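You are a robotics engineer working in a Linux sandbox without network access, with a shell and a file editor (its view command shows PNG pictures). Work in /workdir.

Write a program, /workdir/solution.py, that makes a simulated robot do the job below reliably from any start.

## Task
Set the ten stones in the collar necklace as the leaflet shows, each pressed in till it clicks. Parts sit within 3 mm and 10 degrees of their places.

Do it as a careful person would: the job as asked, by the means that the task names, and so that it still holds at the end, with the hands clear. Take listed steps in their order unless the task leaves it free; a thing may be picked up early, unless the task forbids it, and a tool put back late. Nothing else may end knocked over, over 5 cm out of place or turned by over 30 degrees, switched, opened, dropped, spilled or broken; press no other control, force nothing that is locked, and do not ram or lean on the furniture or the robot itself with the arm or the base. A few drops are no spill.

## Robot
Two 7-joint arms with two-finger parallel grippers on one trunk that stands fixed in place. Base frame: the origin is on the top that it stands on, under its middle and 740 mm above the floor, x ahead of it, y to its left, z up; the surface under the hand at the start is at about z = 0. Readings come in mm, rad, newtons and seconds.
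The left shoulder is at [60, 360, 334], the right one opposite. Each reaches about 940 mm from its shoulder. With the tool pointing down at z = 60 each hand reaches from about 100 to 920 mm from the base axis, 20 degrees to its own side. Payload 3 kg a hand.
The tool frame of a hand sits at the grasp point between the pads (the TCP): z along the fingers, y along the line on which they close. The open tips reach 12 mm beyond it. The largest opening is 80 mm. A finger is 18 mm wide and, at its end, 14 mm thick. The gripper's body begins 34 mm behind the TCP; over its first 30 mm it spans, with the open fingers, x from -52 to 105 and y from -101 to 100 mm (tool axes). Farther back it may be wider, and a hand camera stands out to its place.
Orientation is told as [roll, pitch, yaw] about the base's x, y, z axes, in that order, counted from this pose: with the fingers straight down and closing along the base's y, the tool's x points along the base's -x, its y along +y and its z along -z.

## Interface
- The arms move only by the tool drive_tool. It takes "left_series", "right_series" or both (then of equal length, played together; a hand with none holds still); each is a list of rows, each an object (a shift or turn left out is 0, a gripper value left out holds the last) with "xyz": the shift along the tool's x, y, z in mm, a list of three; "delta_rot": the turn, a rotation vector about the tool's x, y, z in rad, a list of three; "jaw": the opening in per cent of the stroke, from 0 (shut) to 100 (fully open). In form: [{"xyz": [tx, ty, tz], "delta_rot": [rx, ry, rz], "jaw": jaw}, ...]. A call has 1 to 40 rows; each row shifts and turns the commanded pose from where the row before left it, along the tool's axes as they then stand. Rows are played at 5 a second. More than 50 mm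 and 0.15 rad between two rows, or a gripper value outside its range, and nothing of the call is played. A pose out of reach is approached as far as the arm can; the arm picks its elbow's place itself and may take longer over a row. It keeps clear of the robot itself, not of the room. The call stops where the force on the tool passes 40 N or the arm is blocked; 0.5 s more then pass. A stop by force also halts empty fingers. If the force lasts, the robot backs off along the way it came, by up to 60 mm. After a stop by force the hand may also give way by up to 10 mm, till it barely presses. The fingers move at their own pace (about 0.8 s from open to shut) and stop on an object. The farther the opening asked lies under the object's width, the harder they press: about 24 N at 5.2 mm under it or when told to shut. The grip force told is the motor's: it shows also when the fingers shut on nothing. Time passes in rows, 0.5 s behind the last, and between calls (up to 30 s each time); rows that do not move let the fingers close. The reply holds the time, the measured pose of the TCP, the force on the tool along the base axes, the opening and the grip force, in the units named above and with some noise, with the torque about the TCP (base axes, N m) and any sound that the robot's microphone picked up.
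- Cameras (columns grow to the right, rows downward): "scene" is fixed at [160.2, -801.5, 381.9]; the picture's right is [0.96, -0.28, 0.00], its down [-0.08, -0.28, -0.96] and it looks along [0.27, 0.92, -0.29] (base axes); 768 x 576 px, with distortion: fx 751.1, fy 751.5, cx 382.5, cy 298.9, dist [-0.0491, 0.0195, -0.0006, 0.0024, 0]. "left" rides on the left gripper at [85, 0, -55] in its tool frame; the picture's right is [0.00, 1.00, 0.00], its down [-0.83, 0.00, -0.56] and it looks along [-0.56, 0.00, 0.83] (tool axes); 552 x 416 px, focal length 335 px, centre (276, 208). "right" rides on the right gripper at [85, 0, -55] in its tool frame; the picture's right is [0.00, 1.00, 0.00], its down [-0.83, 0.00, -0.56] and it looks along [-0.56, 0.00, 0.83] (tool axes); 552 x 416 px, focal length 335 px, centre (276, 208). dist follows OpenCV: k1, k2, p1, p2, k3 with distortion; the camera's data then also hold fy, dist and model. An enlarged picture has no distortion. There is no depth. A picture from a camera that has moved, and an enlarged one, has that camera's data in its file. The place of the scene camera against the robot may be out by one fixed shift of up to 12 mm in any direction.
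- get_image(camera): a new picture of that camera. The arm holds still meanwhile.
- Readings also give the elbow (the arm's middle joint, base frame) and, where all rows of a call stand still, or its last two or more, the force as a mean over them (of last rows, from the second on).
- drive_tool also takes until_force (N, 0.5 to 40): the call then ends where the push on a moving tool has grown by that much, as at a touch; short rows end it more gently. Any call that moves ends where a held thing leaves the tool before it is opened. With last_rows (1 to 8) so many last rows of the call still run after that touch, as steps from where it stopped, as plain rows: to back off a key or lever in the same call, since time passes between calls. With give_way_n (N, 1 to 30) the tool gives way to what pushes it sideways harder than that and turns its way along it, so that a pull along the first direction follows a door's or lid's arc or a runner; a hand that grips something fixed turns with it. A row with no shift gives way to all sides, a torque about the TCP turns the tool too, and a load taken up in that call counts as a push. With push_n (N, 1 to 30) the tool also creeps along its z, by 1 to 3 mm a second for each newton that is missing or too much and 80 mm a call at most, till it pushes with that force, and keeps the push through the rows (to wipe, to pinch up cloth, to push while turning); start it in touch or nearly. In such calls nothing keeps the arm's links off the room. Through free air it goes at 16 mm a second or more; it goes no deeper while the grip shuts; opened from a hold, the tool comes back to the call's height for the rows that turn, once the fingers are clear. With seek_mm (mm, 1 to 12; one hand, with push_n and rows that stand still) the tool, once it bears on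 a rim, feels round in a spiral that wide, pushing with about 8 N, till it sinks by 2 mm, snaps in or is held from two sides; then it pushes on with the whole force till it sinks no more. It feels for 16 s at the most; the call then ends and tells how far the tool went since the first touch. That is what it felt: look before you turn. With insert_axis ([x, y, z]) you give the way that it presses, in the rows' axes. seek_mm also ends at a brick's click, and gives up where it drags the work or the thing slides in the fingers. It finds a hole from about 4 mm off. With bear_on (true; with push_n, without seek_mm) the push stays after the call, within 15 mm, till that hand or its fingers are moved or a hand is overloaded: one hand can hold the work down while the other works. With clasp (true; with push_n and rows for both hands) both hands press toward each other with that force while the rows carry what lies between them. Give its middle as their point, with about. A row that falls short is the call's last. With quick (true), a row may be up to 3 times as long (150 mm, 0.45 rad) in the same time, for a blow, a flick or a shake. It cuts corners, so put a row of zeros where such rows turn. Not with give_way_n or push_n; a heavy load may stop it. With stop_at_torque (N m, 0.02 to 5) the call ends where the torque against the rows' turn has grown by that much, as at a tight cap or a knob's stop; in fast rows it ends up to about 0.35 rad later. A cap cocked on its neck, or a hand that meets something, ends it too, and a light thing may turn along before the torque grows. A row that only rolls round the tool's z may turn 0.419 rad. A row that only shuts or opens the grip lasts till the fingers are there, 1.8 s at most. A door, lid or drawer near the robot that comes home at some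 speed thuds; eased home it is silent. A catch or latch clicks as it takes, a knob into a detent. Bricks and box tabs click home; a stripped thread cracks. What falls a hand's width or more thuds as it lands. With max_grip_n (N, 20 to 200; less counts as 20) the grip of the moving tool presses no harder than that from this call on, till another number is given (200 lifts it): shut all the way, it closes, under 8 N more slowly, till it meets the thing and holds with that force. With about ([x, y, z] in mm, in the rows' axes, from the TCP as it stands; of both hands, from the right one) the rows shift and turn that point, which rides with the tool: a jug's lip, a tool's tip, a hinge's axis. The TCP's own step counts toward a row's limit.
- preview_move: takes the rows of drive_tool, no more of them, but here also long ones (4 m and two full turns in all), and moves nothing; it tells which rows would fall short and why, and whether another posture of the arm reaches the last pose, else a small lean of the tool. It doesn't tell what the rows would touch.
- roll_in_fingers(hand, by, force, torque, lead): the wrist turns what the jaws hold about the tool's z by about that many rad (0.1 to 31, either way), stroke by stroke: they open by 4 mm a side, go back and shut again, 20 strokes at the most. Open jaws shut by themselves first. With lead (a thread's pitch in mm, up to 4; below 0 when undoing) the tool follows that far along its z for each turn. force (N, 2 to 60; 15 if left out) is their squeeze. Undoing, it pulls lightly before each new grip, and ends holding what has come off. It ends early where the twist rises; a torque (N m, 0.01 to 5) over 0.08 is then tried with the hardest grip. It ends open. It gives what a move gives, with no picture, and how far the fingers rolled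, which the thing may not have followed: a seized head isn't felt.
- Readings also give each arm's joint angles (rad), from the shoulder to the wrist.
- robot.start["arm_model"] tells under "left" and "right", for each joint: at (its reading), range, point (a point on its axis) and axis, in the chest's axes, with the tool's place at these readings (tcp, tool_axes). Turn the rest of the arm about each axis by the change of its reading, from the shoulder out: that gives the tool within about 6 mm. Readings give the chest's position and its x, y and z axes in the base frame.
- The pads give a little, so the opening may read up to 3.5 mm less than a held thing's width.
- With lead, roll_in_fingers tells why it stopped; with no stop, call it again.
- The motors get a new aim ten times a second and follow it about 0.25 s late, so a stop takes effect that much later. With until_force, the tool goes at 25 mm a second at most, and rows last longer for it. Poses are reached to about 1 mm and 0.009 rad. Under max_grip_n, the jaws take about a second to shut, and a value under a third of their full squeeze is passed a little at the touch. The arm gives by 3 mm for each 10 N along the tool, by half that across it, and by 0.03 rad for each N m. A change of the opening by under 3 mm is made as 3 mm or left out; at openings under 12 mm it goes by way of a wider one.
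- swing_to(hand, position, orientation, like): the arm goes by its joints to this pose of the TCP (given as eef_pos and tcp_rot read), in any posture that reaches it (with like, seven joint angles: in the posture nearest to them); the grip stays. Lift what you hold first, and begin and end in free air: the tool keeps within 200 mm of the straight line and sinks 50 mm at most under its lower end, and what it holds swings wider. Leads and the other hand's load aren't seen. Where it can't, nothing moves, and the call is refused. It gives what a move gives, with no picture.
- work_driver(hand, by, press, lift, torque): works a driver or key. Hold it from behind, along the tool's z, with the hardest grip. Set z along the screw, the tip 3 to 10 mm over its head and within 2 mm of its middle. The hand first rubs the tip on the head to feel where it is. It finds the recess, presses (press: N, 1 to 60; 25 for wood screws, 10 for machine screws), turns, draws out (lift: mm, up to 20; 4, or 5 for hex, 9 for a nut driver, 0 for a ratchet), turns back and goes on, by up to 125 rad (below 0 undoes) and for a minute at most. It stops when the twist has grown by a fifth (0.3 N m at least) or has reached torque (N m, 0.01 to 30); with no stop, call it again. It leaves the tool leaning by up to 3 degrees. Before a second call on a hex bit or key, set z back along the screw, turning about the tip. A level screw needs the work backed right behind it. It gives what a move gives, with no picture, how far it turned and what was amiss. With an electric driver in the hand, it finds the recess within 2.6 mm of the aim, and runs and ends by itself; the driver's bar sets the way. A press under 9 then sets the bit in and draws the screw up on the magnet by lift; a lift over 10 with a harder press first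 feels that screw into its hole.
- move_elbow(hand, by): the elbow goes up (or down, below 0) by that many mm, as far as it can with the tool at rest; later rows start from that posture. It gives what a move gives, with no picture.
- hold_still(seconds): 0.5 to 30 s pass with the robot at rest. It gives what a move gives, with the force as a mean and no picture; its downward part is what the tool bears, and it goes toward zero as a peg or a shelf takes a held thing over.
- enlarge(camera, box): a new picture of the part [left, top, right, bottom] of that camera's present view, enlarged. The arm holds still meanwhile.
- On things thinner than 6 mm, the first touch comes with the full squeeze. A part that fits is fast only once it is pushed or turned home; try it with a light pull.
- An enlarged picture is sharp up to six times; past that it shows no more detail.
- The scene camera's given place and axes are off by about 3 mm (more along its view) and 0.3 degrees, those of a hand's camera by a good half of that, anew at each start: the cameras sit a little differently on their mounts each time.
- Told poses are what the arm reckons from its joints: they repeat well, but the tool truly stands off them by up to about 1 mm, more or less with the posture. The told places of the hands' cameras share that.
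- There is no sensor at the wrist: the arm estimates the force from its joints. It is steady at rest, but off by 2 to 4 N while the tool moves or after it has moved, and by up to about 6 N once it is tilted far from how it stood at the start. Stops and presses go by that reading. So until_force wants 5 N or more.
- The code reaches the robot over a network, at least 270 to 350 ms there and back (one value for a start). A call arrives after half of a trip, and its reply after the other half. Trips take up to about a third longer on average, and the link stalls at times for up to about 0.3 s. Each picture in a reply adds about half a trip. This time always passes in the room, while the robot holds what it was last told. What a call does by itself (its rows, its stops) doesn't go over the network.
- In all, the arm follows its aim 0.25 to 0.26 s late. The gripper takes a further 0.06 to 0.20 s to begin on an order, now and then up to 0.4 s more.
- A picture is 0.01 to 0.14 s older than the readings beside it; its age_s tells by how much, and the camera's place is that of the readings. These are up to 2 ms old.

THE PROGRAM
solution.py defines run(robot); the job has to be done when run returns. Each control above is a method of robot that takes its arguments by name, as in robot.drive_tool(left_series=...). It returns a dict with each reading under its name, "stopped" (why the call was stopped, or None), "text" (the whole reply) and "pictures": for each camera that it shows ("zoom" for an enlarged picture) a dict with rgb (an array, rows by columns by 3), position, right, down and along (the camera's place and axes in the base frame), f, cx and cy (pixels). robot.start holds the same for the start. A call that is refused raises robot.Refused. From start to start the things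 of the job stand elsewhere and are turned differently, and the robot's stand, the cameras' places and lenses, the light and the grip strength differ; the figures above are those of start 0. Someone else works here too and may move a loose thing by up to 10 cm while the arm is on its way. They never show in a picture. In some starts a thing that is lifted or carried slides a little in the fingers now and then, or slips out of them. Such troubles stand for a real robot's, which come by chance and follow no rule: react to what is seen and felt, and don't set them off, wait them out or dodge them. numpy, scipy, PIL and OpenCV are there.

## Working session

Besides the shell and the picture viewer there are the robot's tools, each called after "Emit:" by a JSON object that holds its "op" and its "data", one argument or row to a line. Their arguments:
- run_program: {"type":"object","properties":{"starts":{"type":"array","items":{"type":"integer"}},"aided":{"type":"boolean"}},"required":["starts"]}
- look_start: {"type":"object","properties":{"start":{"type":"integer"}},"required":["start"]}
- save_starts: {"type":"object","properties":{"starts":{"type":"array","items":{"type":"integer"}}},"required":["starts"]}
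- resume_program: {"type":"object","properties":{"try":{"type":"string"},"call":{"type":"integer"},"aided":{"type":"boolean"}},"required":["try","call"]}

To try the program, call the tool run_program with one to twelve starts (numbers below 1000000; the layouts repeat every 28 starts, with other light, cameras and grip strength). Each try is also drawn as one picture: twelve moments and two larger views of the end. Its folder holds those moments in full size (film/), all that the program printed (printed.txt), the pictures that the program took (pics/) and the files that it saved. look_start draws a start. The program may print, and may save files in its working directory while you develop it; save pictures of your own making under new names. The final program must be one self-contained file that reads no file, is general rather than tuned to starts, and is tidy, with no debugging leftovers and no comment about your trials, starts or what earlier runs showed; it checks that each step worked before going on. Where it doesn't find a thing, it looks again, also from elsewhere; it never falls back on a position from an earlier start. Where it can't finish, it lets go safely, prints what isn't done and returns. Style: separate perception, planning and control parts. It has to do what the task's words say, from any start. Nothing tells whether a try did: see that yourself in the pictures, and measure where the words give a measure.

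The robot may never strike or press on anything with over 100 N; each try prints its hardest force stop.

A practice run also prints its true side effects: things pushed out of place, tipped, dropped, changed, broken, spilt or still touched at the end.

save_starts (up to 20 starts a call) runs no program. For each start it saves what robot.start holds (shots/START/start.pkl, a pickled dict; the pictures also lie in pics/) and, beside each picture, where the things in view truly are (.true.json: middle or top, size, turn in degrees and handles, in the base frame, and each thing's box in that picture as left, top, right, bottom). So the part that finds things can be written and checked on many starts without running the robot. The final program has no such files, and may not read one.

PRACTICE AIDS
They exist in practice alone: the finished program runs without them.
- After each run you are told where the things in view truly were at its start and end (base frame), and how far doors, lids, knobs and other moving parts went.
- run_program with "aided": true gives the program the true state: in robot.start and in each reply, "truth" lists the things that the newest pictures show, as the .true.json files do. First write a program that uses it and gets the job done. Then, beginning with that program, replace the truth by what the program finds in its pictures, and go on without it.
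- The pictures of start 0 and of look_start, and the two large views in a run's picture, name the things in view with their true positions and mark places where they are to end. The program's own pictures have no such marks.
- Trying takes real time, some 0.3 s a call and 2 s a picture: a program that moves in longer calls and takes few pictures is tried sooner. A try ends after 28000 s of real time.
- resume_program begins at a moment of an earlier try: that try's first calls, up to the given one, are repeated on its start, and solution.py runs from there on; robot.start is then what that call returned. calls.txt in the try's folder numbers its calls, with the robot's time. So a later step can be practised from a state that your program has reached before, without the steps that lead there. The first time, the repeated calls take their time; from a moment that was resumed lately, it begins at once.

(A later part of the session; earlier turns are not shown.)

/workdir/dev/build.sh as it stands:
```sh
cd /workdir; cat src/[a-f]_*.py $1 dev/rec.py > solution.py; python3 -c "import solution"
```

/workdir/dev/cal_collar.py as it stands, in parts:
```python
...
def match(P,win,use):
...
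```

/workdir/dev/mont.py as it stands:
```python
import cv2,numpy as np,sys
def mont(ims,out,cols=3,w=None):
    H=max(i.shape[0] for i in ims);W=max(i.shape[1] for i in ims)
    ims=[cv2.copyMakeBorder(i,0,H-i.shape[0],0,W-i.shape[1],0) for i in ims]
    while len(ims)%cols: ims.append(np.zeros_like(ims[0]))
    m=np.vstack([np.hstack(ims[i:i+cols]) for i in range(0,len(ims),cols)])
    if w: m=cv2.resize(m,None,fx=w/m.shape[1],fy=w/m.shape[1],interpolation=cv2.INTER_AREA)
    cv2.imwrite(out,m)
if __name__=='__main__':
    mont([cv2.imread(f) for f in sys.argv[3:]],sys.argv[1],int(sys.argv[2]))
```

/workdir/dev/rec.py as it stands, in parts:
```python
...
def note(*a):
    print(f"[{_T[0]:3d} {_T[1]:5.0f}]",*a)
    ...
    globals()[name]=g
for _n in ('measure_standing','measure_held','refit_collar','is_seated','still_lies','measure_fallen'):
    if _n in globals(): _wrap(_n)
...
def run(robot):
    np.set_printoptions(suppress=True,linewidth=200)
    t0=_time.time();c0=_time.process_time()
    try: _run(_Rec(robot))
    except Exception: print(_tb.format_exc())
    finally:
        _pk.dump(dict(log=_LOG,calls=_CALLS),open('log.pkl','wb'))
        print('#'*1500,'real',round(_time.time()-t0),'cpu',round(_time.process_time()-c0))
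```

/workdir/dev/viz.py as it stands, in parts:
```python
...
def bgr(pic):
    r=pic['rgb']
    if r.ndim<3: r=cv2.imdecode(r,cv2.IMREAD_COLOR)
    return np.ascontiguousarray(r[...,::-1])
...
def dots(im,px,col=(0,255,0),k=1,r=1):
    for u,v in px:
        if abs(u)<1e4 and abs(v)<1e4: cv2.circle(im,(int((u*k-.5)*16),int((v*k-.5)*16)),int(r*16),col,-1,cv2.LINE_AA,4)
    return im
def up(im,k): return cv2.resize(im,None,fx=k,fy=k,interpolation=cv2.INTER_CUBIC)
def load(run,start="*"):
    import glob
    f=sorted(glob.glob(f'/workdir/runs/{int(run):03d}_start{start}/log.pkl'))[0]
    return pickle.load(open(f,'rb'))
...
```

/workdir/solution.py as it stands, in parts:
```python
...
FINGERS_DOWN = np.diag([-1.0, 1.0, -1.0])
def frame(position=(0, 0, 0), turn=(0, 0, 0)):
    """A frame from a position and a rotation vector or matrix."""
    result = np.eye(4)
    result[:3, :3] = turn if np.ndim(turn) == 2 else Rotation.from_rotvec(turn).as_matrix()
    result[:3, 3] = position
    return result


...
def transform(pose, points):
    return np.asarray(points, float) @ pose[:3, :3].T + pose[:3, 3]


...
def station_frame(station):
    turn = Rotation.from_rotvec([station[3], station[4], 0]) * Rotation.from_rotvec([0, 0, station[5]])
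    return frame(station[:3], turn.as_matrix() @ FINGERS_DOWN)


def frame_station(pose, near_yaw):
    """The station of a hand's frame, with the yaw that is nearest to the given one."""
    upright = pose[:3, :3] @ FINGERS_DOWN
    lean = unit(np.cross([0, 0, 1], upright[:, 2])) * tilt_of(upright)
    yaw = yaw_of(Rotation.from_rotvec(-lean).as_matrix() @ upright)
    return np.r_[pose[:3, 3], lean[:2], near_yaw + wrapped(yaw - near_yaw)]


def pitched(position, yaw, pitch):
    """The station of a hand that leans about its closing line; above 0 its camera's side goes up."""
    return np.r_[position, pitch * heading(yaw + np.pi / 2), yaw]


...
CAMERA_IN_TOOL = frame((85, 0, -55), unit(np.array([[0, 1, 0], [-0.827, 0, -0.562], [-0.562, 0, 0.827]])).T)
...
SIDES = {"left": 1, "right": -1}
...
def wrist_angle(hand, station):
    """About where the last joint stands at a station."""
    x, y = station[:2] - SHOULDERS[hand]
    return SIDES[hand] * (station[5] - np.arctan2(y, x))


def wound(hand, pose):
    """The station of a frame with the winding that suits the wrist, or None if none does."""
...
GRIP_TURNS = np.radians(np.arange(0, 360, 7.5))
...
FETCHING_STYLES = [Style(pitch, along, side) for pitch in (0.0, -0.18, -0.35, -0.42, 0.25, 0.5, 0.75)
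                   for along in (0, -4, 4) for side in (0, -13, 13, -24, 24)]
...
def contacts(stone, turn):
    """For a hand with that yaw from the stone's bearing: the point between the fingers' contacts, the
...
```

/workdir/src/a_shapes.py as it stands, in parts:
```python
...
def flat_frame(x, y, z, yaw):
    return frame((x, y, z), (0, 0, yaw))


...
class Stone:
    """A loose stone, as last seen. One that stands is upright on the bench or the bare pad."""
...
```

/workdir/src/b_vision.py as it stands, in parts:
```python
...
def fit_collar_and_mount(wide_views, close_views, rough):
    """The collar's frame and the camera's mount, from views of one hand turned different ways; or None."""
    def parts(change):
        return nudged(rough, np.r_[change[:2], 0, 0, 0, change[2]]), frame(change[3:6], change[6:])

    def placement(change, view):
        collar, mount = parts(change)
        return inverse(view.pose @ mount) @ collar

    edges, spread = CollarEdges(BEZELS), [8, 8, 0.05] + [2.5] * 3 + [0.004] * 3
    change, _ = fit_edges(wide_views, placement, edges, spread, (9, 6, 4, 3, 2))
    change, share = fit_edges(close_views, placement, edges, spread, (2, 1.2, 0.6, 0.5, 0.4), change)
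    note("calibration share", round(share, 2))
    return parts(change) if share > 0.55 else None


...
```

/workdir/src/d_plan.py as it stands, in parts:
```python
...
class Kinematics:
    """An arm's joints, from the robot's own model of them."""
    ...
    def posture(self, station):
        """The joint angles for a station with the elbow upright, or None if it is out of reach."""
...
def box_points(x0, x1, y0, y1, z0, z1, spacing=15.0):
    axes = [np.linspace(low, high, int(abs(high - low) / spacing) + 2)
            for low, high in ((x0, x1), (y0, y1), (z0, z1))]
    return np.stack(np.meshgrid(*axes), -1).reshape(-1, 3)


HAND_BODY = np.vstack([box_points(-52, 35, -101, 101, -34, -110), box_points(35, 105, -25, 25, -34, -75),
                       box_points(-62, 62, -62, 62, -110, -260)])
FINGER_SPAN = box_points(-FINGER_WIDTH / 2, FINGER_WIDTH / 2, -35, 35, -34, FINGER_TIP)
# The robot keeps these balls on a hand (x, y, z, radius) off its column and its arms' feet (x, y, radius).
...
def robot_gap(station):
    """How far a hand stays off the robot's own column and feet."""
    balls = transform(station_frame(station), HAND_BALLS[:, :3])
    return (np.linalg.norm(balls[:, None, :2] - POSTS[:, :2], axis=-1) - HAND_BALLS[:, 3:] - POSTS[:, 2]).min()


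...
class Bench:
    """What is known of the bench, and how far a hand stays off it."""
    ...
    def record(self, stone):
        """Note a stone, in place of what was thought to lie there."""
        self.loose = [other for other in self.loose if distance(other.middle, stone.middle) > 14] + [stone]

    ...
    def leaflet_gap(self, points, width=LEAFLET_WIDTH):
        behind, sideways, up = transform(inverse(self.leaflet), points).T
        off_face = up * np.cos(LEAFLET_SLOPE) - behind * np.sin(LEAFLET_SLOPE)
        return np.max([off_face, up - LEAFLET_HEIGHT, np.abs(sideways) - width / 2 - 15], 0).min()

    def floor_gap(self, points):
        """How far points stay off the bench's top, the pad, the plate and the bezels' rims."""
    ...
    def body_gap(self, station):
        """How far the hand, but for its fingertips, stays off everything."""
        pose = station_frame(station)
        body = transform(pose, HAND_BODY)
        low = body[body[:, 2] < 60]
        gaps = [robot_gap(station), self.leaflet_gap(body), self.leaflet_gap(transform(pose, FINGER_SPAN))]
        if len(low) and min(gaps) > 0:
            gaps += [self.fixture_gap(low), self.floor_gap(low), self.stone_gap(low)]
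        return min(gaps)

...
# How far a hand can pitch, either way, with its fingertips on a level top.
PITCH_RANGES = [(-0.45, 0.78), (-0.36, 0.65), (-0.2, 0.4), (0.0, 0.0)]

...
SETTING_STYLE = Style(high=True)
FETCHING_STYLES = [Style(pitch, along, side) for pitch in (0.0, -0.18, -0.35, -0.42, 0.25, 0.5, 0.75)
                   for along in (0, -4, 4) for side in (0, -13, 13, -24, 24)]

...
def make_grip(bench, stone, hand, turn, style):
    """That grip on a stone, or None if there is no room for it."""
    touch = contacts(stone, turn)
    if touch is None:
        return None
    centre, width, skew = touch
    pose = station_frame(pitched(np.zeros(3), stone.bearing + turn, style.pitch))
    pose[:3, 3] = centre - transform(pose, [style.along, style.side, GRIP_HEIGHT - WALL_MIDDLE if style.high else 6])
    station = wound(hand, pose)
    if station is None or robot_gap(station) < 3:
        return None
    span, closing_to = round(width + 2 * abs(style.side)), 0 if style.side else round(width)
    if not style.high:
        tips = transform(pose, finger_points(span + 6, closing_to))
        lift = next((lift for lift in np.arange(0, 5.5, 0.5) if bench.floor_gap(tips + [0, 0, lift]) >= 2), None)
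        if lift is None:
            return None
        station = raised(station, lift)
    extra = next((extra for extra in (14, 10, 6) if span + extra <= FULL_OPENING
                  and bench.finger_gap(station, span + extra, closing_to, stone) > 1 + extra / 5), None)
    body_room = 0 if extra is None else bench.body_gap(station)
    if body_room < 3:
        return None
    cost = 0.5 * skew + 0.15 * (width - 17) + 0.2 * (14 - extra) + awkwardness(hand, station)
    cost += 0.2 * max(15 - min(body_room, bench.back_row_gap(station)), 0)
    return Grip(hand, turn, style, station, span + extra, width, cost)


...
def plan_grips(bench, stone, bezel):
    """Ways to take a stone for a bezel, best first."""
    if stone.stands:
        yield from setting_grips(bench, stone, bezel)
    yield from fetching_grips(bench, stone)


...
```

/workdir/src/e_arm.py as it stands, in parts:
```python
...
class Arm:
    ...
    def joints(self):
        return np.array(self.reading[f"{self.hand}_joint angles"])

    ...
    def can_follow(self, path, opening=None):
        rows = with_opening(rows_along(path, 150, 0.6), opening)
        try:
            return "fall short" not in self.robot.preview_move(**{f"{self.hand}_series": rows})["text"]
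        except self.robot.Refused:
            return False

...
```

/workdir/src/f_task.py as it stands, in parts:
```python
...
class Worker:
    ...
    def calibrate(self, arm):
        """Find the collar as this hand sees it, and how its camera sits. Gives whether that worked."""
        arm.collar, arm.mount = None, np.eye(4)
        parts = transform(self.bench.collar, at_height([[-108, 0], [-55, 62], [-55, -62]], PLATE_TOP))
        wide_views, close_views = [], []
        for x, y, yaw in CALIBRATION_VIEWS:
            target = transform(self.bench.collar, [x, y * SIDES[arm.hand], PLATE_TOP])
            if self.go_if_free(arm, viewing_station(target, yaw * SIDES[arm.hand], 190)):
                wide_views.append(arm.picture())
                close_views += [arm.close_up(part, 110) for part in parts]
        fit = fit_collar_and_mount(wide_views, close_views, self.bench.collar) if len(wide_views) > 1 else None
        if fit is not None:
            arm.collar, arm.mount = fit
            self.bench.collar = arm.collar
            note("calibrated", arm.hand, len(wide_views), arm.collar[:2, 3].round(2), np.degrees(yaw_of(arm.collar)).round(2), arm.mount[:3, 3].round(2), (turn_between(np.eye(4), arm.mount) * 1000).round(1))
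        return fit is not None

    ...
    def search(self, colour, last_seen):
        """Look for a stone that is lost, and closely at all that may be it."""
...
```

```bash
cd /workdir && grep -v '####' runs/014_start18/printed.txt | cut -c1-230 | head -70; cat dev/x3.py | head -50
```

```text
shoulder phi 0 lean 0 ['211/0.0body', '206/0.0body', '188/0.0body', '154/0.0body', '154/0.0body', '155/0.0body', '185/0.0body']
shoulder phi 0 lean 0.17 ['198/0.0body', '193/0.0body', '179/0.0body', '145/0.0body', '146/0.0body', '147/0.0body', '175/0.0body']
shoulder phi 0 lean 0.35 ['181/0.0body', '181/0.0body', '167/0.0body', '135/0.0body', '136/0.0body', '137/0.0body', '161/0.0body']
shoulder phi 0 lean 0.55 ['early:is stretched', 'early:is stretched', 'early:is stretched', 'early:is stretched', 'early:is stretched', 'early:is stretched', 'early:is stretched']
shoulder phi -0.5 lean 0 ['214/0.0body', '209/0.0body', '191/0.0body', '157/0.0body', '156/0.0body', '158/0.0body', '189/0.0body']
shoulder phi -0.5 lean 0.17 ['201/0.0body', '196/0.0body', '181/0.0body', '148/0.0body', '149/0.0body', '150/0.0body', '178/0.0body']
shoulder phi -0.5 lean 0.35 ['184/0.0body', '184/0.0body', '168/0.0body', '138/0.0body', '139/0.0body', '140/0.0body', '165/0.0body']
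shoulder phi -0.5 lean 0.55 ['162/0.0body', '168/0.0body', '153/0.0body', '126/0.0body', '126/0.0body', '126/0.0body', '152/0.0body']
shoulder phi -1.0 lean 0 ['wind', '209/0.0body', '189/0.0body', '158/0.0body', '158/0.0body', '158/0.0body', '192/0.0body']
shoulder phi -1.0 lean 0.17 ['wind', '197/0.0body', '179/0.0body', '150/0.0body', '149/0.0body', '150/0.0body', '181/0.0body']
shoulder phi -1.0 lean 0.35 ['wind', '186/0.0body', '167/0.0body', '140/0.0body', '139/0.0body', '140/0.0body', '168/0.0body']
shoulder phi -1.0 lean 0.55 ['wind', '168/0.0body', '152/0.0body', '128/0.0body', '126/0.0body', '126/0.0body', '154/0.0body']
shoulder phi -1.5 lean 0 ['213/0.0body', '208/0.0body', "early:robot's body", "early:robot's body", '156/0.0 arm', "early:robot's body", "early:robot's body"]
shoulder phi -1.5 lean 0.17 ['200/0.0body', '196/0.0body', "early:robot's body", "early:robot's body", '148/0.0body', "early:robot's body", "early:robot's body"]
shoulder phi -1.5 lean 0.35 ["early:robot's body", '190/0.0body', "early:robot's body", "early:robot's body", '137/0.0body', "early:robot's body", "early:robot's body"]
shoulder phi -1.5 lean 0.55 ["early:robot's body", "early:robot's body", "early:robot's body", "early:robot's body", "early:robot's body", "early:robot's body", "early:robot's body"]
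column phi -0.7 lean 0 ['wind', '170/0.0body', '170/0.0body', '170/0.0body', '170/0.0body', '170/0.0body', '170/0.0body']
column phi -0.7 lean 0.3 ['wind', '118/0.0body', '87/0.0body', '87/0.0body', '87/0.0body', '87/0.0body', '104/0.0body']
column phi 0 lean 0 ['144/0.0body', '137/0.0body', '96/0.0body', '86/0.0body', '86/0.0body', '86/0.0body', '103/0.0body']
column phi 0 lean 0.3 ['102/0.0body', '117/0.0body', '88/0.0body', '86/0.0body', '82/0.0body', '73/0.0body', '86/0.0body']
column phi 0.7 lean 0 ['142/0.0body', '135/0.0body', '96/0.0body', '85/0.0body', '86/0.0body', '85/0.0body', '102/0.0body']
column phi 0.7 lean 0.3 ['110/0.0body', '117/0.0body', '88/0.0body', '76/0.0body', '72/0.0body', '69/0.0body', '86/0.0body']
column phi 1.4 lean 0 ['early:he other arm', "early:robot's body", "early:robot's body", "early:robot's body", 'early:he other arm', "early:robot's body", 'wind']
column phi 1.4 lean 0.3 ['early:he other arm', 'early:he other arm', 'early:he other arm', 'early:he other arm', 'early:he other arm', 'early:he other arm', 'wind']
own phi 0 lean 0 ['203/0.0body', '213/0.0der)', '213/0.0der)', '155/0.0body']
own phi 0 lean 0.35 ['182/0.0body', '182/0.0body', '182/0.0body', '188/0.0der)']
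own phi 0 lean 0.55 ['166/0.0der)', '160/0.0der)', '166/0.0der)', '144/0.0der)']
own phi 0 lean 0.75 ['148/0.0body', '138/0.0body', '147/0.0body', '110/0.0der)']
own phi 0.8 lean 0 ['206/0.0body', '214/0.0body', '208/0.0body', '157/0.0body']
own phi 0.8 lean 0.35 ['197/0.0body', '197/0.0body', '197/0.0body', '197/0.0body']
own phi 0.8 lean 0.55 ['169/0.0body', '162/0.0body', '169/0.0body', '154/0.0body']
own phi 0.8 lean 0.75 ['149/0.0body', '141/0.0body', '149/0.0body', '113/0.0body']
before [ 0.251  0.304  0.888  2.548 -0.552  0.461 -1.972] [184.0, -262.2, 620.0] [ 0.2    0.3   -0.6   -0.002 -0.001 -0.005] 92.4
after [ 0.454  0.243  0.71   2.562 -0.393  0.424 -2.087] [158.9, -251.9, 625.9] [ 0.2    0.1   -0.7   -0.003  0.001 -0.003] 93.8 t: 93.8
left_eef_pos: [499.9, 360.2, 419.5]
left_tcp_rot: [0.0, 0.0, -0.002]
left_ft_force: [-0.5, -0.9, 0.0]
left_wrist_torque: [0.17, -0.16, -0.13]
left_finger_gap: 40.0
left_finger_force: 0.0
left_
before [ 1.283  0.218 -0.147  2.513  0.089  0.417  2.059] [114.0, -220.9, 625.1] [ 0.8   -0.7   -1.1   -0.001  0.005  0.   ] 101.5
after [ 1.283  0.218 -0.147  2.513  0.084  0.415  2.059] [114.0, -220.9, 625.1] [ 0.5   -0.6   -0.9    0.001  0.003  0.003] 102.7 t: 102.7
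left_eef_pos: [499.9, 360.2, 419.5]
left_tcp_rot: [0.0, 0.0, -0.002]
left_ft_force: [-0.5, -0.8, -0.1]
left_wrist_torque: [0.18, -0.16, -0.1]
left_finger_gap: 40.0
left_finger_force: 0.2
left
before [ 0.833  0.204  0.506  2.574 -0.258  0.4   -2.334] [121.0, -234.2, 629.0] [ 0.5    0.4   -0.7    0.001 -0.001  0.003] 110.7
after [ 0.833  0.202  0.506  2.576 -0.257  0.398 -2.332] [121.0, -234.2, 629.0] [ 0.4    0.3   -0.8    0.001 -0.001 -0.003] 111.9 t: 111.9
left_eef_pos: [499.9, 360.2, 419.5]
left_tcp_rot: [0.0, 0.0, -0.002]
left_ft_force: [-0.5, -0.8, 0.0]
left_wrist_torque: [0.2, -0.15, -0.13]
left_finger_gap: 40.0
left_finger_force: 0.1
left_

import re
def run(robot):
    R=robot._r
    st=Setter(robot)
    for arm in st.arms.values():
        arm.follow([at_level(arm.station, max(arm.station[2], HIGH_LEVEL)), parking(arm.hand)], opening=40)
    arm=st.arms['right']
    def probe(centre,phi,yaw,lean,d0=270,d1=20):
        u=heading(phi)
        # lean>0: top of the hand away from centre
        lv=lean*np.array([-u[1],u[0]])
        a=np.r_[np.array(centre)+u*d0,20,lv,yaw];b=np.r_[np.array(centre)+u*d1,20,lv,yaw]
        a=wound(arm.hand,station_frame(np.r_[np.array(centre)+u*150,20,lv,yaw]))
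        if a is None: return 'wind'
        b=a.copy();a[:2]=np.array(centre)+u*d0;b[:2]=np.array(centre)+u*d1
        rows=rows_along([arm.station,at_level(a,72),a],150,0.6)+rows_along([a,b],1000,1)
        t=R.preview_move(right_series=rows)['text']
        m=re.search(r'row ([\d, ]+) \(row (\d+): ([^;]*); short by ([\d.]+) mm and ([\d.]+)',t)
        if not m: return 'ok'
        if int(m[2])!=len(rows): return 'early:'+m[3][-12:]
        return f"{d1+float(m[4]):.0f}/{m[5]}{m[3][-4:]}"
    arm.follow([np.array([330,0,150,0,0,1.0])])
    for phi in (0,-0.5,-1.0,-1.5):
        for lean in (0,0.17,0.35,0.55):
            print('shoulder phi',phi,'lean',lean,[probe((60,360),phi,phi+np.pi+dy,lean) for dy in (-3.14,-1.57,-1.0,-0.5,0,0.5,1.0)])
    arm.follow([np.array([330,-50,150,0,0,1.0])])
    for phi in (-0.7,0,0.7,1.4):
        for lean in (0,0.3):
            print('column phi',phi,'lean',lean,[probe((0,0),phi,phi+np.pi+dy,lean,d0=200) for dy in (-3.14,-1.57,-1.0,-0.5,0,0.5,1.0)])
    arm.follow([np.array([400,-250,150,0,0,0.])])
    for phi in (0,0.8):
        for lean in (0,0.35,0.55,0.75):
            print('own phi',phi,'lean',lean,[probe((60,-360),phi,phi+dy,lean,d0=380) for dy in (-1.5,0,1.5,3.14)])
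    # elbow
    for yaw,pos in ((3.6,(210,60)),(-1.0,(260,60)),(3.9,(143,77))):
        arm.follow([np.array([330,-50,100,0,0,0.5]),np.array([*pos,100,0,0,yaw])])
        print('before',arm.joints,arm.reading['right_elbow'],arm.lag.round(3),arm.reading['t'])
        for by in (150,):
            try:
                arm.reading=robot.move_elbow(hand='right',by=by)
                print('after',arm.joints,arm.reading['right_elbow'],arm.lag.round(3),arm.reading['t'],arm.reading['text'][:200])
            except robot.Refused as e: print('refused',e)
    arm.follow([np.array([330,-50,150,0,0,0.5]),parking('right')])
```

```bash
cd /workdir && python3 - <<'EOF'
p='src/d_plan.py'; s=open(p).read()
s=s.replace("for along in (0, -4, 4) for side in (0, -13, 13, -24, 24)]","for along in (0, -5, 5) for side in (0, -13, 13, -21, 21, -28, 28)]")
s=s.replace("robot_gap(station) < 3:","robot_gap(station) < 1:")
s=s.replace("""    body_room = 0 if extra is None else bench.body_gap(station)
    if body_room < 3:""","""    body_room = 0 if extra is None else bench.body_gap(station)
    if body_room < 3:""")
s=s.replace("gaps = [robot_gap(station), self.leaflet_gap(body)","gaps = [robot_gap(station) + 2, self.leaflet_gap(body)")
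open(p,'w').write(s)
p='src/e_arm.py'; s=open(p).read()
s=s.replace('''except self.robot.Refused:
            note("swing refused")''','''except self.robot.Refused as e:
            note("swing refused", str(e)[:150], self.station.round(2), joints.round(2))''')
open(p,'w').write(s)
EOF
sh dev/build.sh; cat > dev/o4.py <<'EOF'
from viz import *
import time
from itertools import islice
S.note=lambda *a: None
st=pickle.load(open('/workdir/shots/18/start.pkl','rb'))
K={h:S.Kinematics(st,h) for h in S.SIDES}
for col,x,y,yaw in [('blue',181,342,0.6),('blue',179,297,0.2),('green',181,342,0.3),('purple',181,342,0.3),('red',181,342,1.0),('red',175,335,2.0),('blue',172,345,0.1)]:
    b=S.Bench(S.flat_frame(345,60,0,0),S.flat_frame(494,12,0,np.radians(5)))
    s=S.Stone(col,S.flat_frame(x,y,0,yaw));b.record(s)
    t=time.time()
    gs=list(islice((g for g in S.plan_grips(b,s,[z for z in S.BEZELS if z.colour==col][0]) if K[g.hand].posture(g.station) is not None),12))
    print(col,x,y,round(np.hypot(x-60,y-360)),len(gs),round(time.time()-t,1))
    for g in gs[:4]: print('   ',g.hand,g.station.round(2),g.style,g.opening,round(g.cost,1),round(S.robot_gap(g.station),1),round(b.body_gap(g.station),1))
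EOF
cd dev; python3 o4.py
```

```text
blue 181 342 122 0 2.5
blue 179 297 135 12 0.6
    right [181.04 295.65  16.98   0.23   0.35   2.56] Style(pitch=-0.42, along=0, side=0, high=False) 30 6.4 3.4 5.2
    right [180.62 295.17  16.98   0.31   0.28   2.29] Style(pitch=-0.42, along=0, side=0, high=False) 31 6.6 2.2 4.2
    right [181.32 296.22  16.98   0.13   0.4    2.82] Style(pitch=-0.42, along=0, side=0, high=False) 31 6.6 3.2 5.2
    right [181.44 296.85  16.98   0.03   0.42   3.08] Style(pitch=-0.42, along=0, side=0, high=False) 30 6.9 1.7 3.7
green 181 342 122 0 2.5
purple 181 342 122 5 2.5
    right [199.48 358.68  16.98   0.2    0.37   2.66] Style(pitch=-0.42, along=0, side=21, high=False) 79 15.4 3.9 5.2
    right [195.41 352.02  16.98   0.15   0.39   2.79] Style(pitch=-0.42, along=0, side=13, high=False) 62 16.1 1.3 3.3
    right [198.19 359.52  16.98   0.15   0.39   2.79] Style(pitch=-0.42, along=0, side=21, high=False) 78 16.7 3.5 5.2
    right [200.57 357.54  16.98   0.24   0.34   2.53] Style(pitch=-0.42, along=0, side=21, high=False) 77 17.4 2.7 4.7
red 181 342 122 0 2.5
red 175 335 118 0 2.4
blue 172 345 113 0 2.4
```

```bash
cd /workdir/dev; cat > o5.py <<'EOF'
from viz import *
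from solution import *
st=pickle.load(open('/workdir/shots/18/start.pkl','rb'))
K={h:S.Kinematics(st,h) for h in S.SIDES}
b=S.Bench(S.flat_frame(345,60,0,0),S.flat_frame(494,12,0,np.radians(5)))
stone=S.Stone('blue',S.flat_frame(181,342,0,0.6));b.record(stone)
R=[]
for style in FETCHING_STYLES:
  if style.pitch>-0.3: continue
  for turn in GRIP_TURNS:
    centre,width,skew=contacts(stone,turn)
    pose = station_frame(pitched(np.zeros(3), stone.bearing + turn, style.pitch))
    pose[:3, 3] = centre - transform(pose, [style.along, style.side, 6])
    s=frame_station(pose,3)
    R.append((robot_gap(s),style,s,[wound(h,pose) is not None for h in SIDES],[round(wrist_angle(h,s),2) for h in SIDES]))
R.sort(key=lambda r:-r[0])
for r in R[:12]: print(round(r[0],1),r[1],r[2].round(2),r[3],r[4])
EOF
python3 o5.py; python3 -c "
import pickle;st=pickle.load(open('/workdir/shots/18/start.pkl','rb'));print(st['arm_model']['right']['range'])"
```

```text
4.8 Style(pitch=-0.42, along=-5, side=28, high=False) [202.17 361.62  10.44   0.23   0.35   2.56] [False, True] [np.float64(2.55), np.float64(-1.19)]
4.6 Style(pitch=-0.42, along=-5, side=-28, high=False) [193.62 316.04  10.44  -0.09   0.41   3.35] [True, True] [np.float64(3.67), np.float64(-1.97)]
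3.9 Style(pitch=-0.42, along=-5, side=28, high=False) [199.43 364.21  10.44   0.18   0.38   2.69] [False, True] [np.float64(2.66), np.float64(-1.31)]
2.7 Style(pitch=-0.42, along=-5, side=-28, high=False) [190.13 314.62  10.44  -0.03   0.42   3.22] [True, True] [np.float64(3.55), np.float64(-1.84)]
2.2 Style(pitch=-0.42, along=-5, side=-28, high=False) [196.9  317.91  10.44  -0.14   0.4    3.48] [True, True] [np.float64(3.78), np.float64(-2.11)]
2.2 Style(pitch=-0.42, along=-5, side=21, high=False) [198.35 355.76  10.44   0.23   0.35   2.56] [False, True] [np.float64(2.59), np.float64(-1.18)]
1.8 Style(pitch=-0.42, along=-5, side=28, high=False) [196.37 366.43  10.44   0.13   0.4    2.83] [True, True] [np.float64(2.78), np.float64(-1.44)]
1.7 Style(pitch=-0.42, along=-5, side=-21, high=False) [194.58 324.52  10.44  -0.14   0.4    3.48] [True, True] [np.float64(3.74), np.float64(-2.1)]
1.7 Style(pitch=-0.42, along=-5, side=-21, high=False) [192.18 322.89  10.44  -0.09   0.41   3.35] [True, True] [np.float64(3.62), np.float64(-1.97)]
1.5 Style(pitch=-0.35, along=-5, side=-28, high=False) [193.37 315.99  10.92  -0.07   0.34   3.35] [True, True] [np.float64(3.67), np.float64(-1.97)]
1.3 Style(pitch=-0.35, along=-5, side=28, high=False) [201.96 361.76  10.92   0.19   0.29   2.56] [False, True] [np.float64(2.55), np.float64(-1.19)]
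1.2 Style(pitch=-0.42, along=-5, side=21, high=False) [196.4  357.9   10.44   0.18   0.38   2.69] [False, True] [np.float64(2.71), np.float64(-1.31)]
[[-2.86234, 2.86234], [-1.72788, 1.72788], [-2.86234, 2.86234], [0.10472, 3.03687], [-2.86234, 2.86234], [-0.57596, 3.12414], [-3.64774, 2.07694]]
```

```bash
cd /workdir/dev; cat > o6.py <<'EOF'
from viz import *
from solution import *
ims=[]
for n in (0,5,9,18):
    st=pickle.load(open(f'/workdir/shots/{n}/start.pkl','rb'))
    p=st['pictures']['scene']
    R=np.column_stack([p[k] for k in ('right','down','along')])
    Kk=np.array([[p['f'],0,p['cx']],[0,p.get('fy',p['f']),p['cy']],[0,0,1]])
    def proj(P):
        c=(np.array(P)-p['position'])@R
        return cv2.projectPoints(c,np.zeros(3),np.zeros(3),Kk,np.array(p['dist'],float))[0][:,0]
    T=frame(st['right_eef_pos'],Rotation.from_euler('xyz',st['right_tcp_rot']).as_matrix()@FINGERS_DOWN)
    k=4
    im=up(bgr(p),k)
    h=14.4
    cube=np.array([[a,b,c] for a in(-h,h) for b in(-h,h) for c in(-h,h)])
    dots(im,proj(transform(T@CAMERA_IN_TOOL,cube)),k=k,r=3)
    dots(im,proj(transform(T,[[x,y,12] for x in(-9,9) for y in(-54,-40,40,54)])),(0,0,255),k=k,r=3)
    dots(im,proj(transform(T,[[105,y,-34] for y in(-25,25)])),(255,0,0),k=k,r=3)
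    c=(proj(transform(T,[[35,0,-35]]))[0]*k).astype(int)
    im=cv2.copyMakeBorder(im,400,400,500,500,0)
    ims.append(im[c[1]+400-300:c[1]+400+300,c[0]+500-450:c[0]+500+450])
cv2.imwrite('/tmp/a.png',np.vstack([np.hstack(ims[:2]),np.hstack(ims[2:])]))
EOF
python3 o6.py
```

```text
Traceback (most recent call last):
  File "/workdir/dev/o6.py", line 23, in <module>
    cv2.imwrite('/tmp/a.png',np.vstack([np.hstack(ims[:2]),np.hstack(ims[2:])]))
                                                           ~~~~~~~~~^^^^^^^^^
ValueError: all the input array dimensions except for the concatenation axis must match exactly, but along dimension 0, the array at index 0 has size 600 and the array at index 1 has size 0
```

View /tmp/a.png

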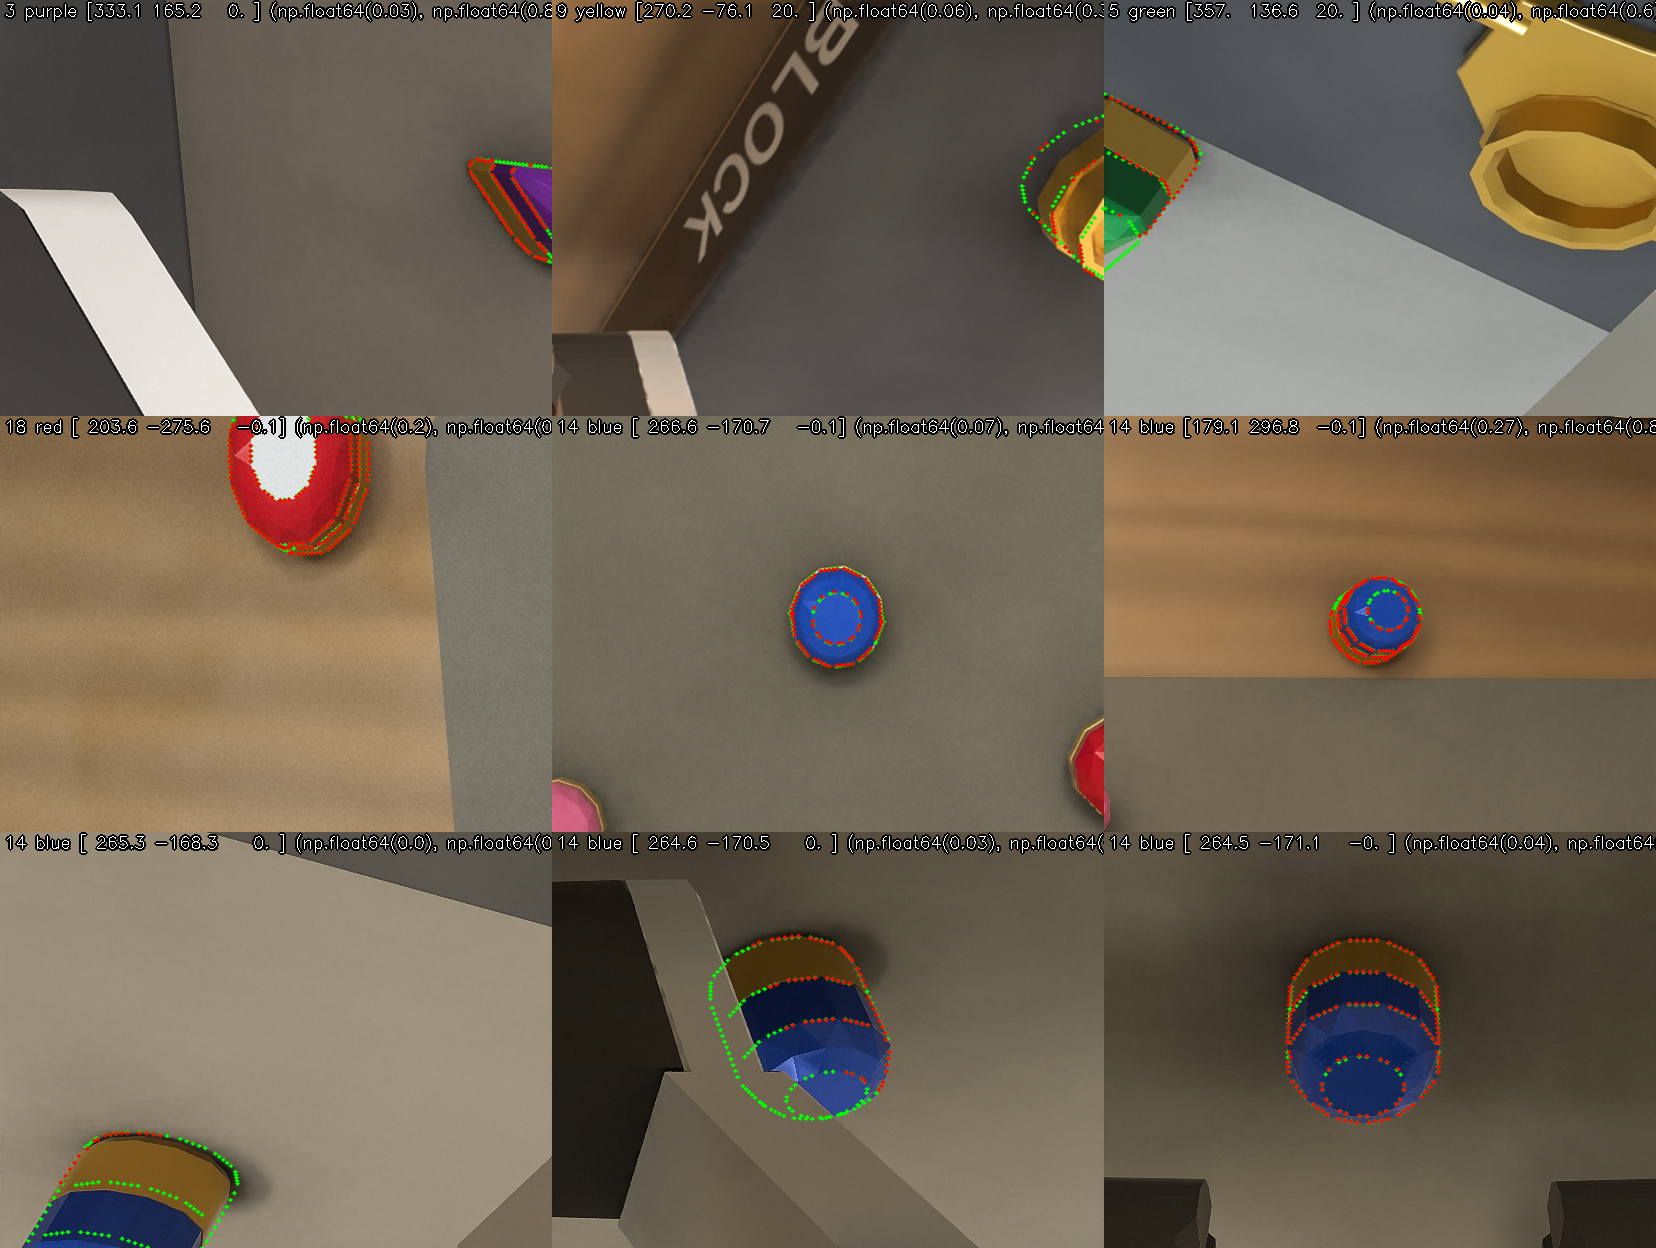

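```bash
cd /workdir/dev; sed -i 's/for n in (0,5,9,18):/for n in range(28):/; s/^    im=cv2.copyMakeBorder/    if not(300<c[1]<2000 and 300<c[0]<2900): continue\n    im=cv2.copyMakeBorder/; s/ims\[2:\]/ims[2:4]/' o6.py; python3 o6.py
```

```text
(no output)
```

View /tmp/a.png

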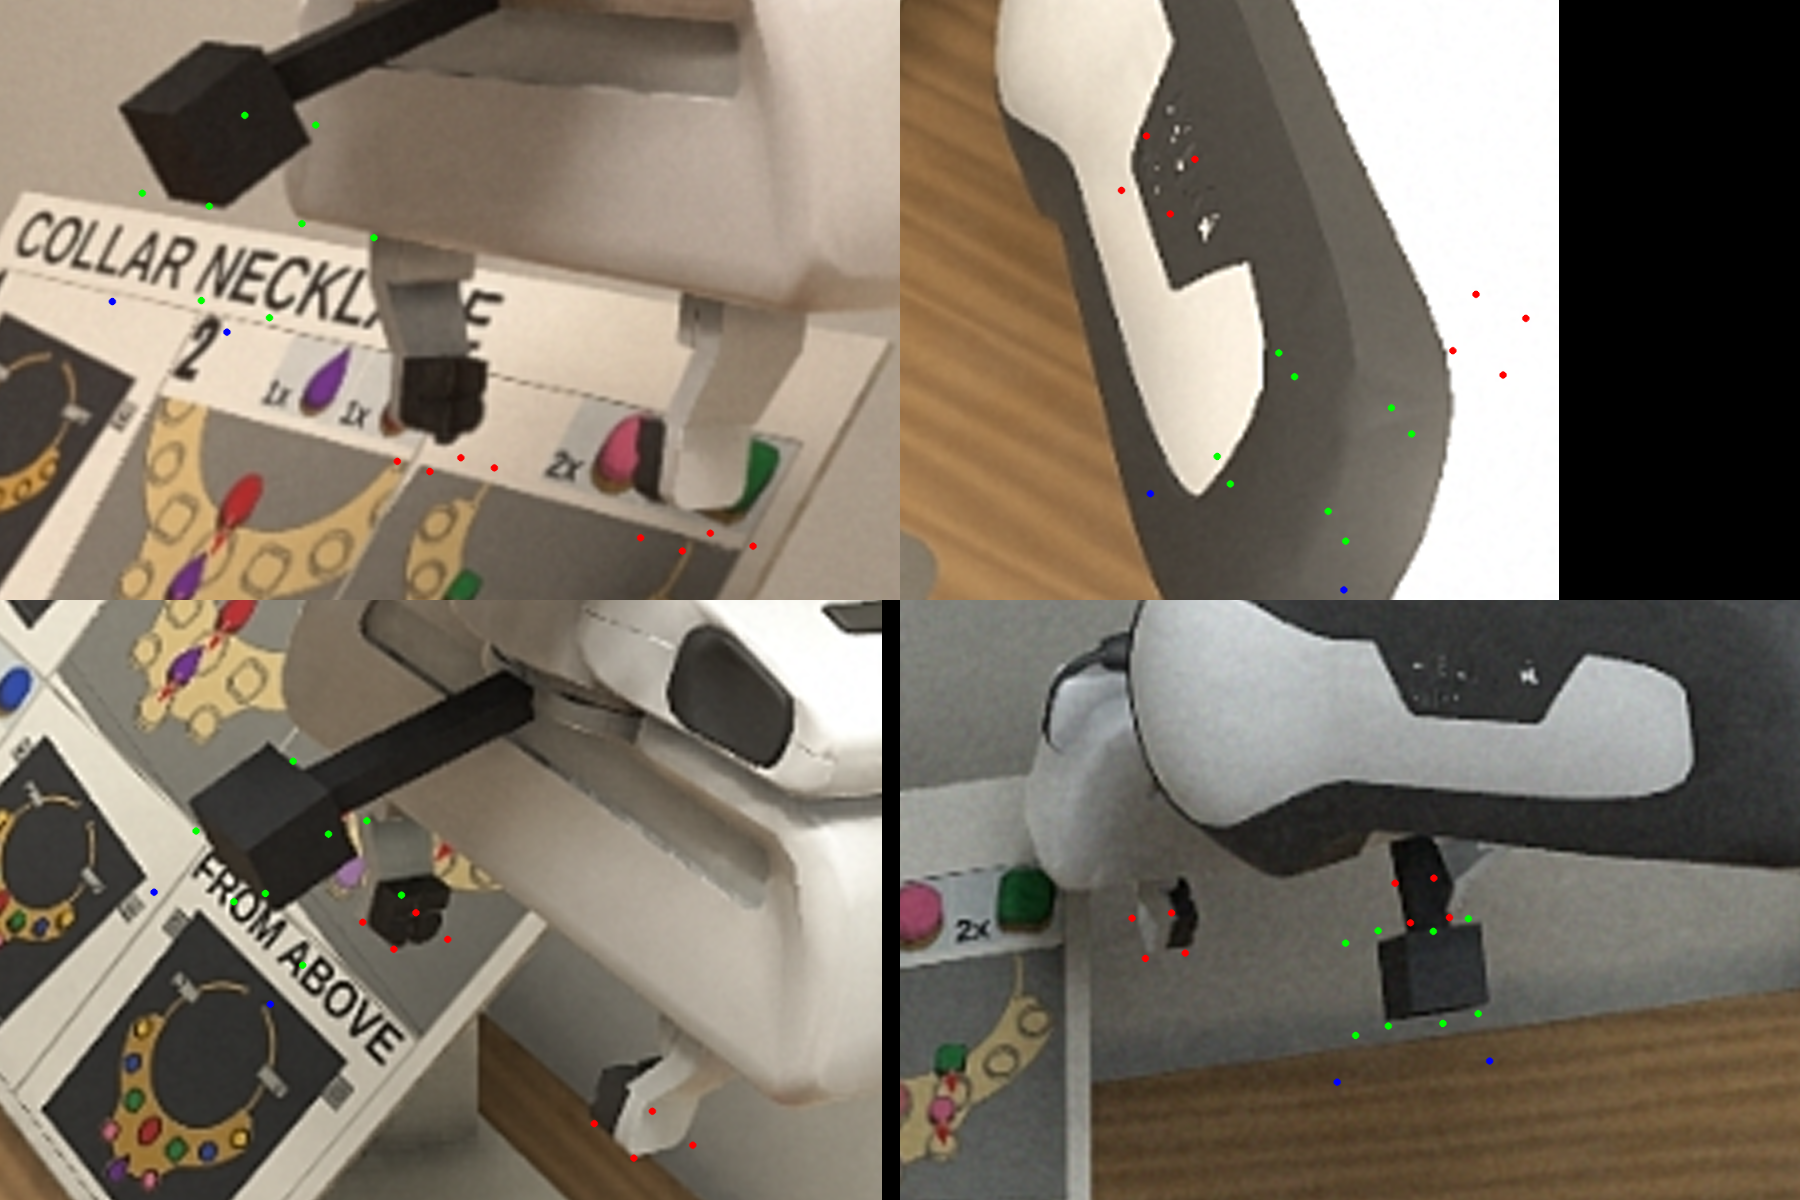

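```bash
cd /workdir && python3 - <<'EOF'
p='src/d_plan.py'; s=open(p).read()
old=s[s.index('HAND_BODY = '):s.index('FINGER_SPAN')]
s=s.replace(old,'''HAND_BODY = np.vstack([box_points(-52, 35, -101, 101, -34, -110), box_points(-62, 62, -62, 62, -110, -260),
                       transform(CAMERA_IN_TOOL, box_points(-18, 18, -15, 15, -26, 2))])
''')
s=s.replace("PITCH_RANGES = [(-0.45, 0.78), (-0.36, 0.65), (-0.2, 0.4), (0.0, 0.0)]","PITCH_RANGES = [(-0.55, 0.78), (-0.4, 0.65), (-0.2, 0.4), (0.0, 0.0)]")
s=s.replace("(0.0, -0.18, -0.35, -0.42, 0.25, 0.5, 0.75)","(0.0, -0.2, -0.4, -0.55, 0.25, 0.5, 0.75)")
s=s.replace("for along in (0, -5, 5) for side in (0, -13, 13, -21, 21, -28, 28)]","for along in (0, -4, 4) for side in (0, -12, 12, -20, 20, -27, 27)]")
s=s.replace("for lift in np.arange(0, 5.5, 0.5) if bench.floor_gap(tips + [0, 0, lift]) >= 2)","for lift in np.arange(0, 6.5, 0.5) if bench.floor_gap(tips + [0, 0, lift]) >= 1.5)")
open(p,'w').write(s)
EOF
sh dev/build.sh; cd dev; python3 o4.py
```

```text
blue 181 342 122 12 2.6
    right [190.59 324.17  16.62  -0.18   0.52   3.48] Style(pitch=-0.55, along=0, side=-20, high=False) 70 10.1 3.5 4.6
    right [192.48 358.68  16.62   0.24   0.5    2.69] Style(pitch=-0.55, along=0, side=20, high=False) 71 10.1 2.6 4.6
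    right [185.65 322.3   16.62  -0.04   0.55   3.22] Style(pitch=-0.55, along=0, side=-20, high=False) 71 10.2 1.9 3.9
    right [194.56 357.04  16.62   0.3    0.46   2.56] Style(pitch=-0.55, along=0, side=20, high=False) 71 11.1 3.4 4.6
blue 179 297 135 12 0.5
    right [180.95 295.71  16.53   0.22   0.33   2.56] Style(pitch=-0.4, along=0, side=0, high=False) 30 6.5 2.4 4.4
    right [184.02 293.67  16.47   0.22   0.33   2.56] Style(pitch=-0.4, along=-4, side=0, high=False) 30 6.5 6.0 8.0
    right [180.55 295.25  16.53   0.3    0.26   2.29] Style(pitch=-0.4, along=0, side=0, high=False) 31 6.7 1.2 3.2
    right [181.22 296.26  16.53   0.13   0.38   2.82] Style(pitch=-0.4, along=0, side=0, high=False) 31 6.7 2.2 4.2
green 181 342 122 12 2.6
    right [189.91 323.82  16.62  -0.16   0.53   3.44] Style(pitch=-0.55, along=0, side=-20, high=False) 72 10.3 3.5 4.6
    right [193.11 358.23  16.62   0.26   0.49   2.66] Style(pitch=-0.55, along=0, side=20, high=False) 75 10.7 2.8 4.6
    right [195.12 356.51  16.62   0.32   0.45   2.53] Style(pitch=-0.55, along=0, side=20, high=False) 76 11.4 3.5 4.6
    right [190.88 359.67  16.62   0.19   0.52   2.79] Style(pitch=-0.55, along=0, side=20, high=False) 76 11.7 1.7 3.7
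purple 181 342 122 12 1.8
    right [189.91 323.82  16.62  -0.16   0.53   3.44] Style(pitch=-0.55, along=0, side=-20, high=False) 73 10.4 3.5 4.6
    right [184.9  322.13  16.62  -0.02   0.55   3.18] Style(pitch=-0.55, along=0, side=-20, high=False) 72 10.4 1.4 3.4
    right [187.46 322.81  16.62  -0.09   0.54   3.31] Style(pitch=-0.55, along=0, side=-20, high=False) 73 11.6 2.7 4.6
    right [185.17 315.14  16.62  -0.02   0.55   3.18] Style(pitch=-0.55, along=0, side=-27, high=False) 78 12.6 3.5 4.6
red 181 342 122 6 2.6
    right [190.72 324.24  16.62  -0.19   0.52   3.49] Style(pitch=-0.55, along=0, side=-20, high=False) 77 11.1 3.2 4.6
    right [194.45 357.13  16.62   0.3    0.46   2.57] Style(pitch=-0.55, along=0, side=20, high=False) 78 12.5 3.4 4.6
    right [192.35 358.76  16.62   0.23   0.5    2.7 ] Style(pitch=-0.55, along=0, side=20, high=False) 78 14.4 2.5 4.5
    right [185.8  322.33  16.62  -0.05   0.55   3.23] Style(pitch=-0.55, along=0, side=-20, high=False) 80 14.7 1.9 3.9
red 175 335 118 0 2.4
blue 172 345 113 0 2.4
```

```bash
cd /workdir && sed -i "s/'#'\*1500/'#'*2600/" dev/rec.py && sh dev/build.sh && cat > dev/brief.sh <<'EOF'
#!/bin/sh
# usage: brief.sh run-number : the unusual lines of each start
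for d in /workdir/runs/$(printf %03d $1)_start${2:-*}; do echo "== $(basename $d) $(grep -o 'real [0-9]* cpu [0-9]*' $d/printed.txt)"; grep -v -e '####' -e ' pv ' $d/printed.txt | python3 -c "
import sys,re
out=[]
for l in sys.stdin:
    l=l.rstrip()
    m=re.match(r'\[ *\d+ +\d+\] +(\S+)',l)
    k=m[1] if m else None
    f=l.split()
    if k in('standing','collar','calibration','calibrated','-----','gap'): continue
    if k=='hover' and float(f[-1])>0.45: continue
    if k=='grip' and 'Style' not in l: continue
    if k=='held' and float(f[-1])>0.7 and float(re.search(r'across (\S+)',l)[1])<1.5: continue
    if k=='seated' and float(f[-2])>0.65 and float(f[-1])>0.7: continue
    if k=='entry' and float(re.search(r'short (\S+)',l)[1])<2.3: continue
    if k=='press' and float(f[f.index('press')+1])<10: continue
    if k=='>>' and f[-1]=='snap' and f[-2]=='>>': continue
    out.append(l[:190])
print('\n'.join(out[:${3:-25}]))
if len(out)>${3:-25}: print('...',len(out),out[-1])
"; done
EOF
chmod +x dev/brief.sh; dev/brief.sh 15 24
```

```text
== 015_start24 real 487 cpu 149
middle purple stone: the stone is no longer where it was
[ 95   141] swing refused
[ 95   141] swing refused
[212   369] grip left [448.43 100.61  14.     0.     0.     0.1 ] 18.0 24 4.21 4 Style(pitch=0.0, along=4, side=0, high=False)
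[222   389] put down [336.97  58.97  34.34   0.     0.    -0.  ] tilt 0.01
All ten stones are set.
```

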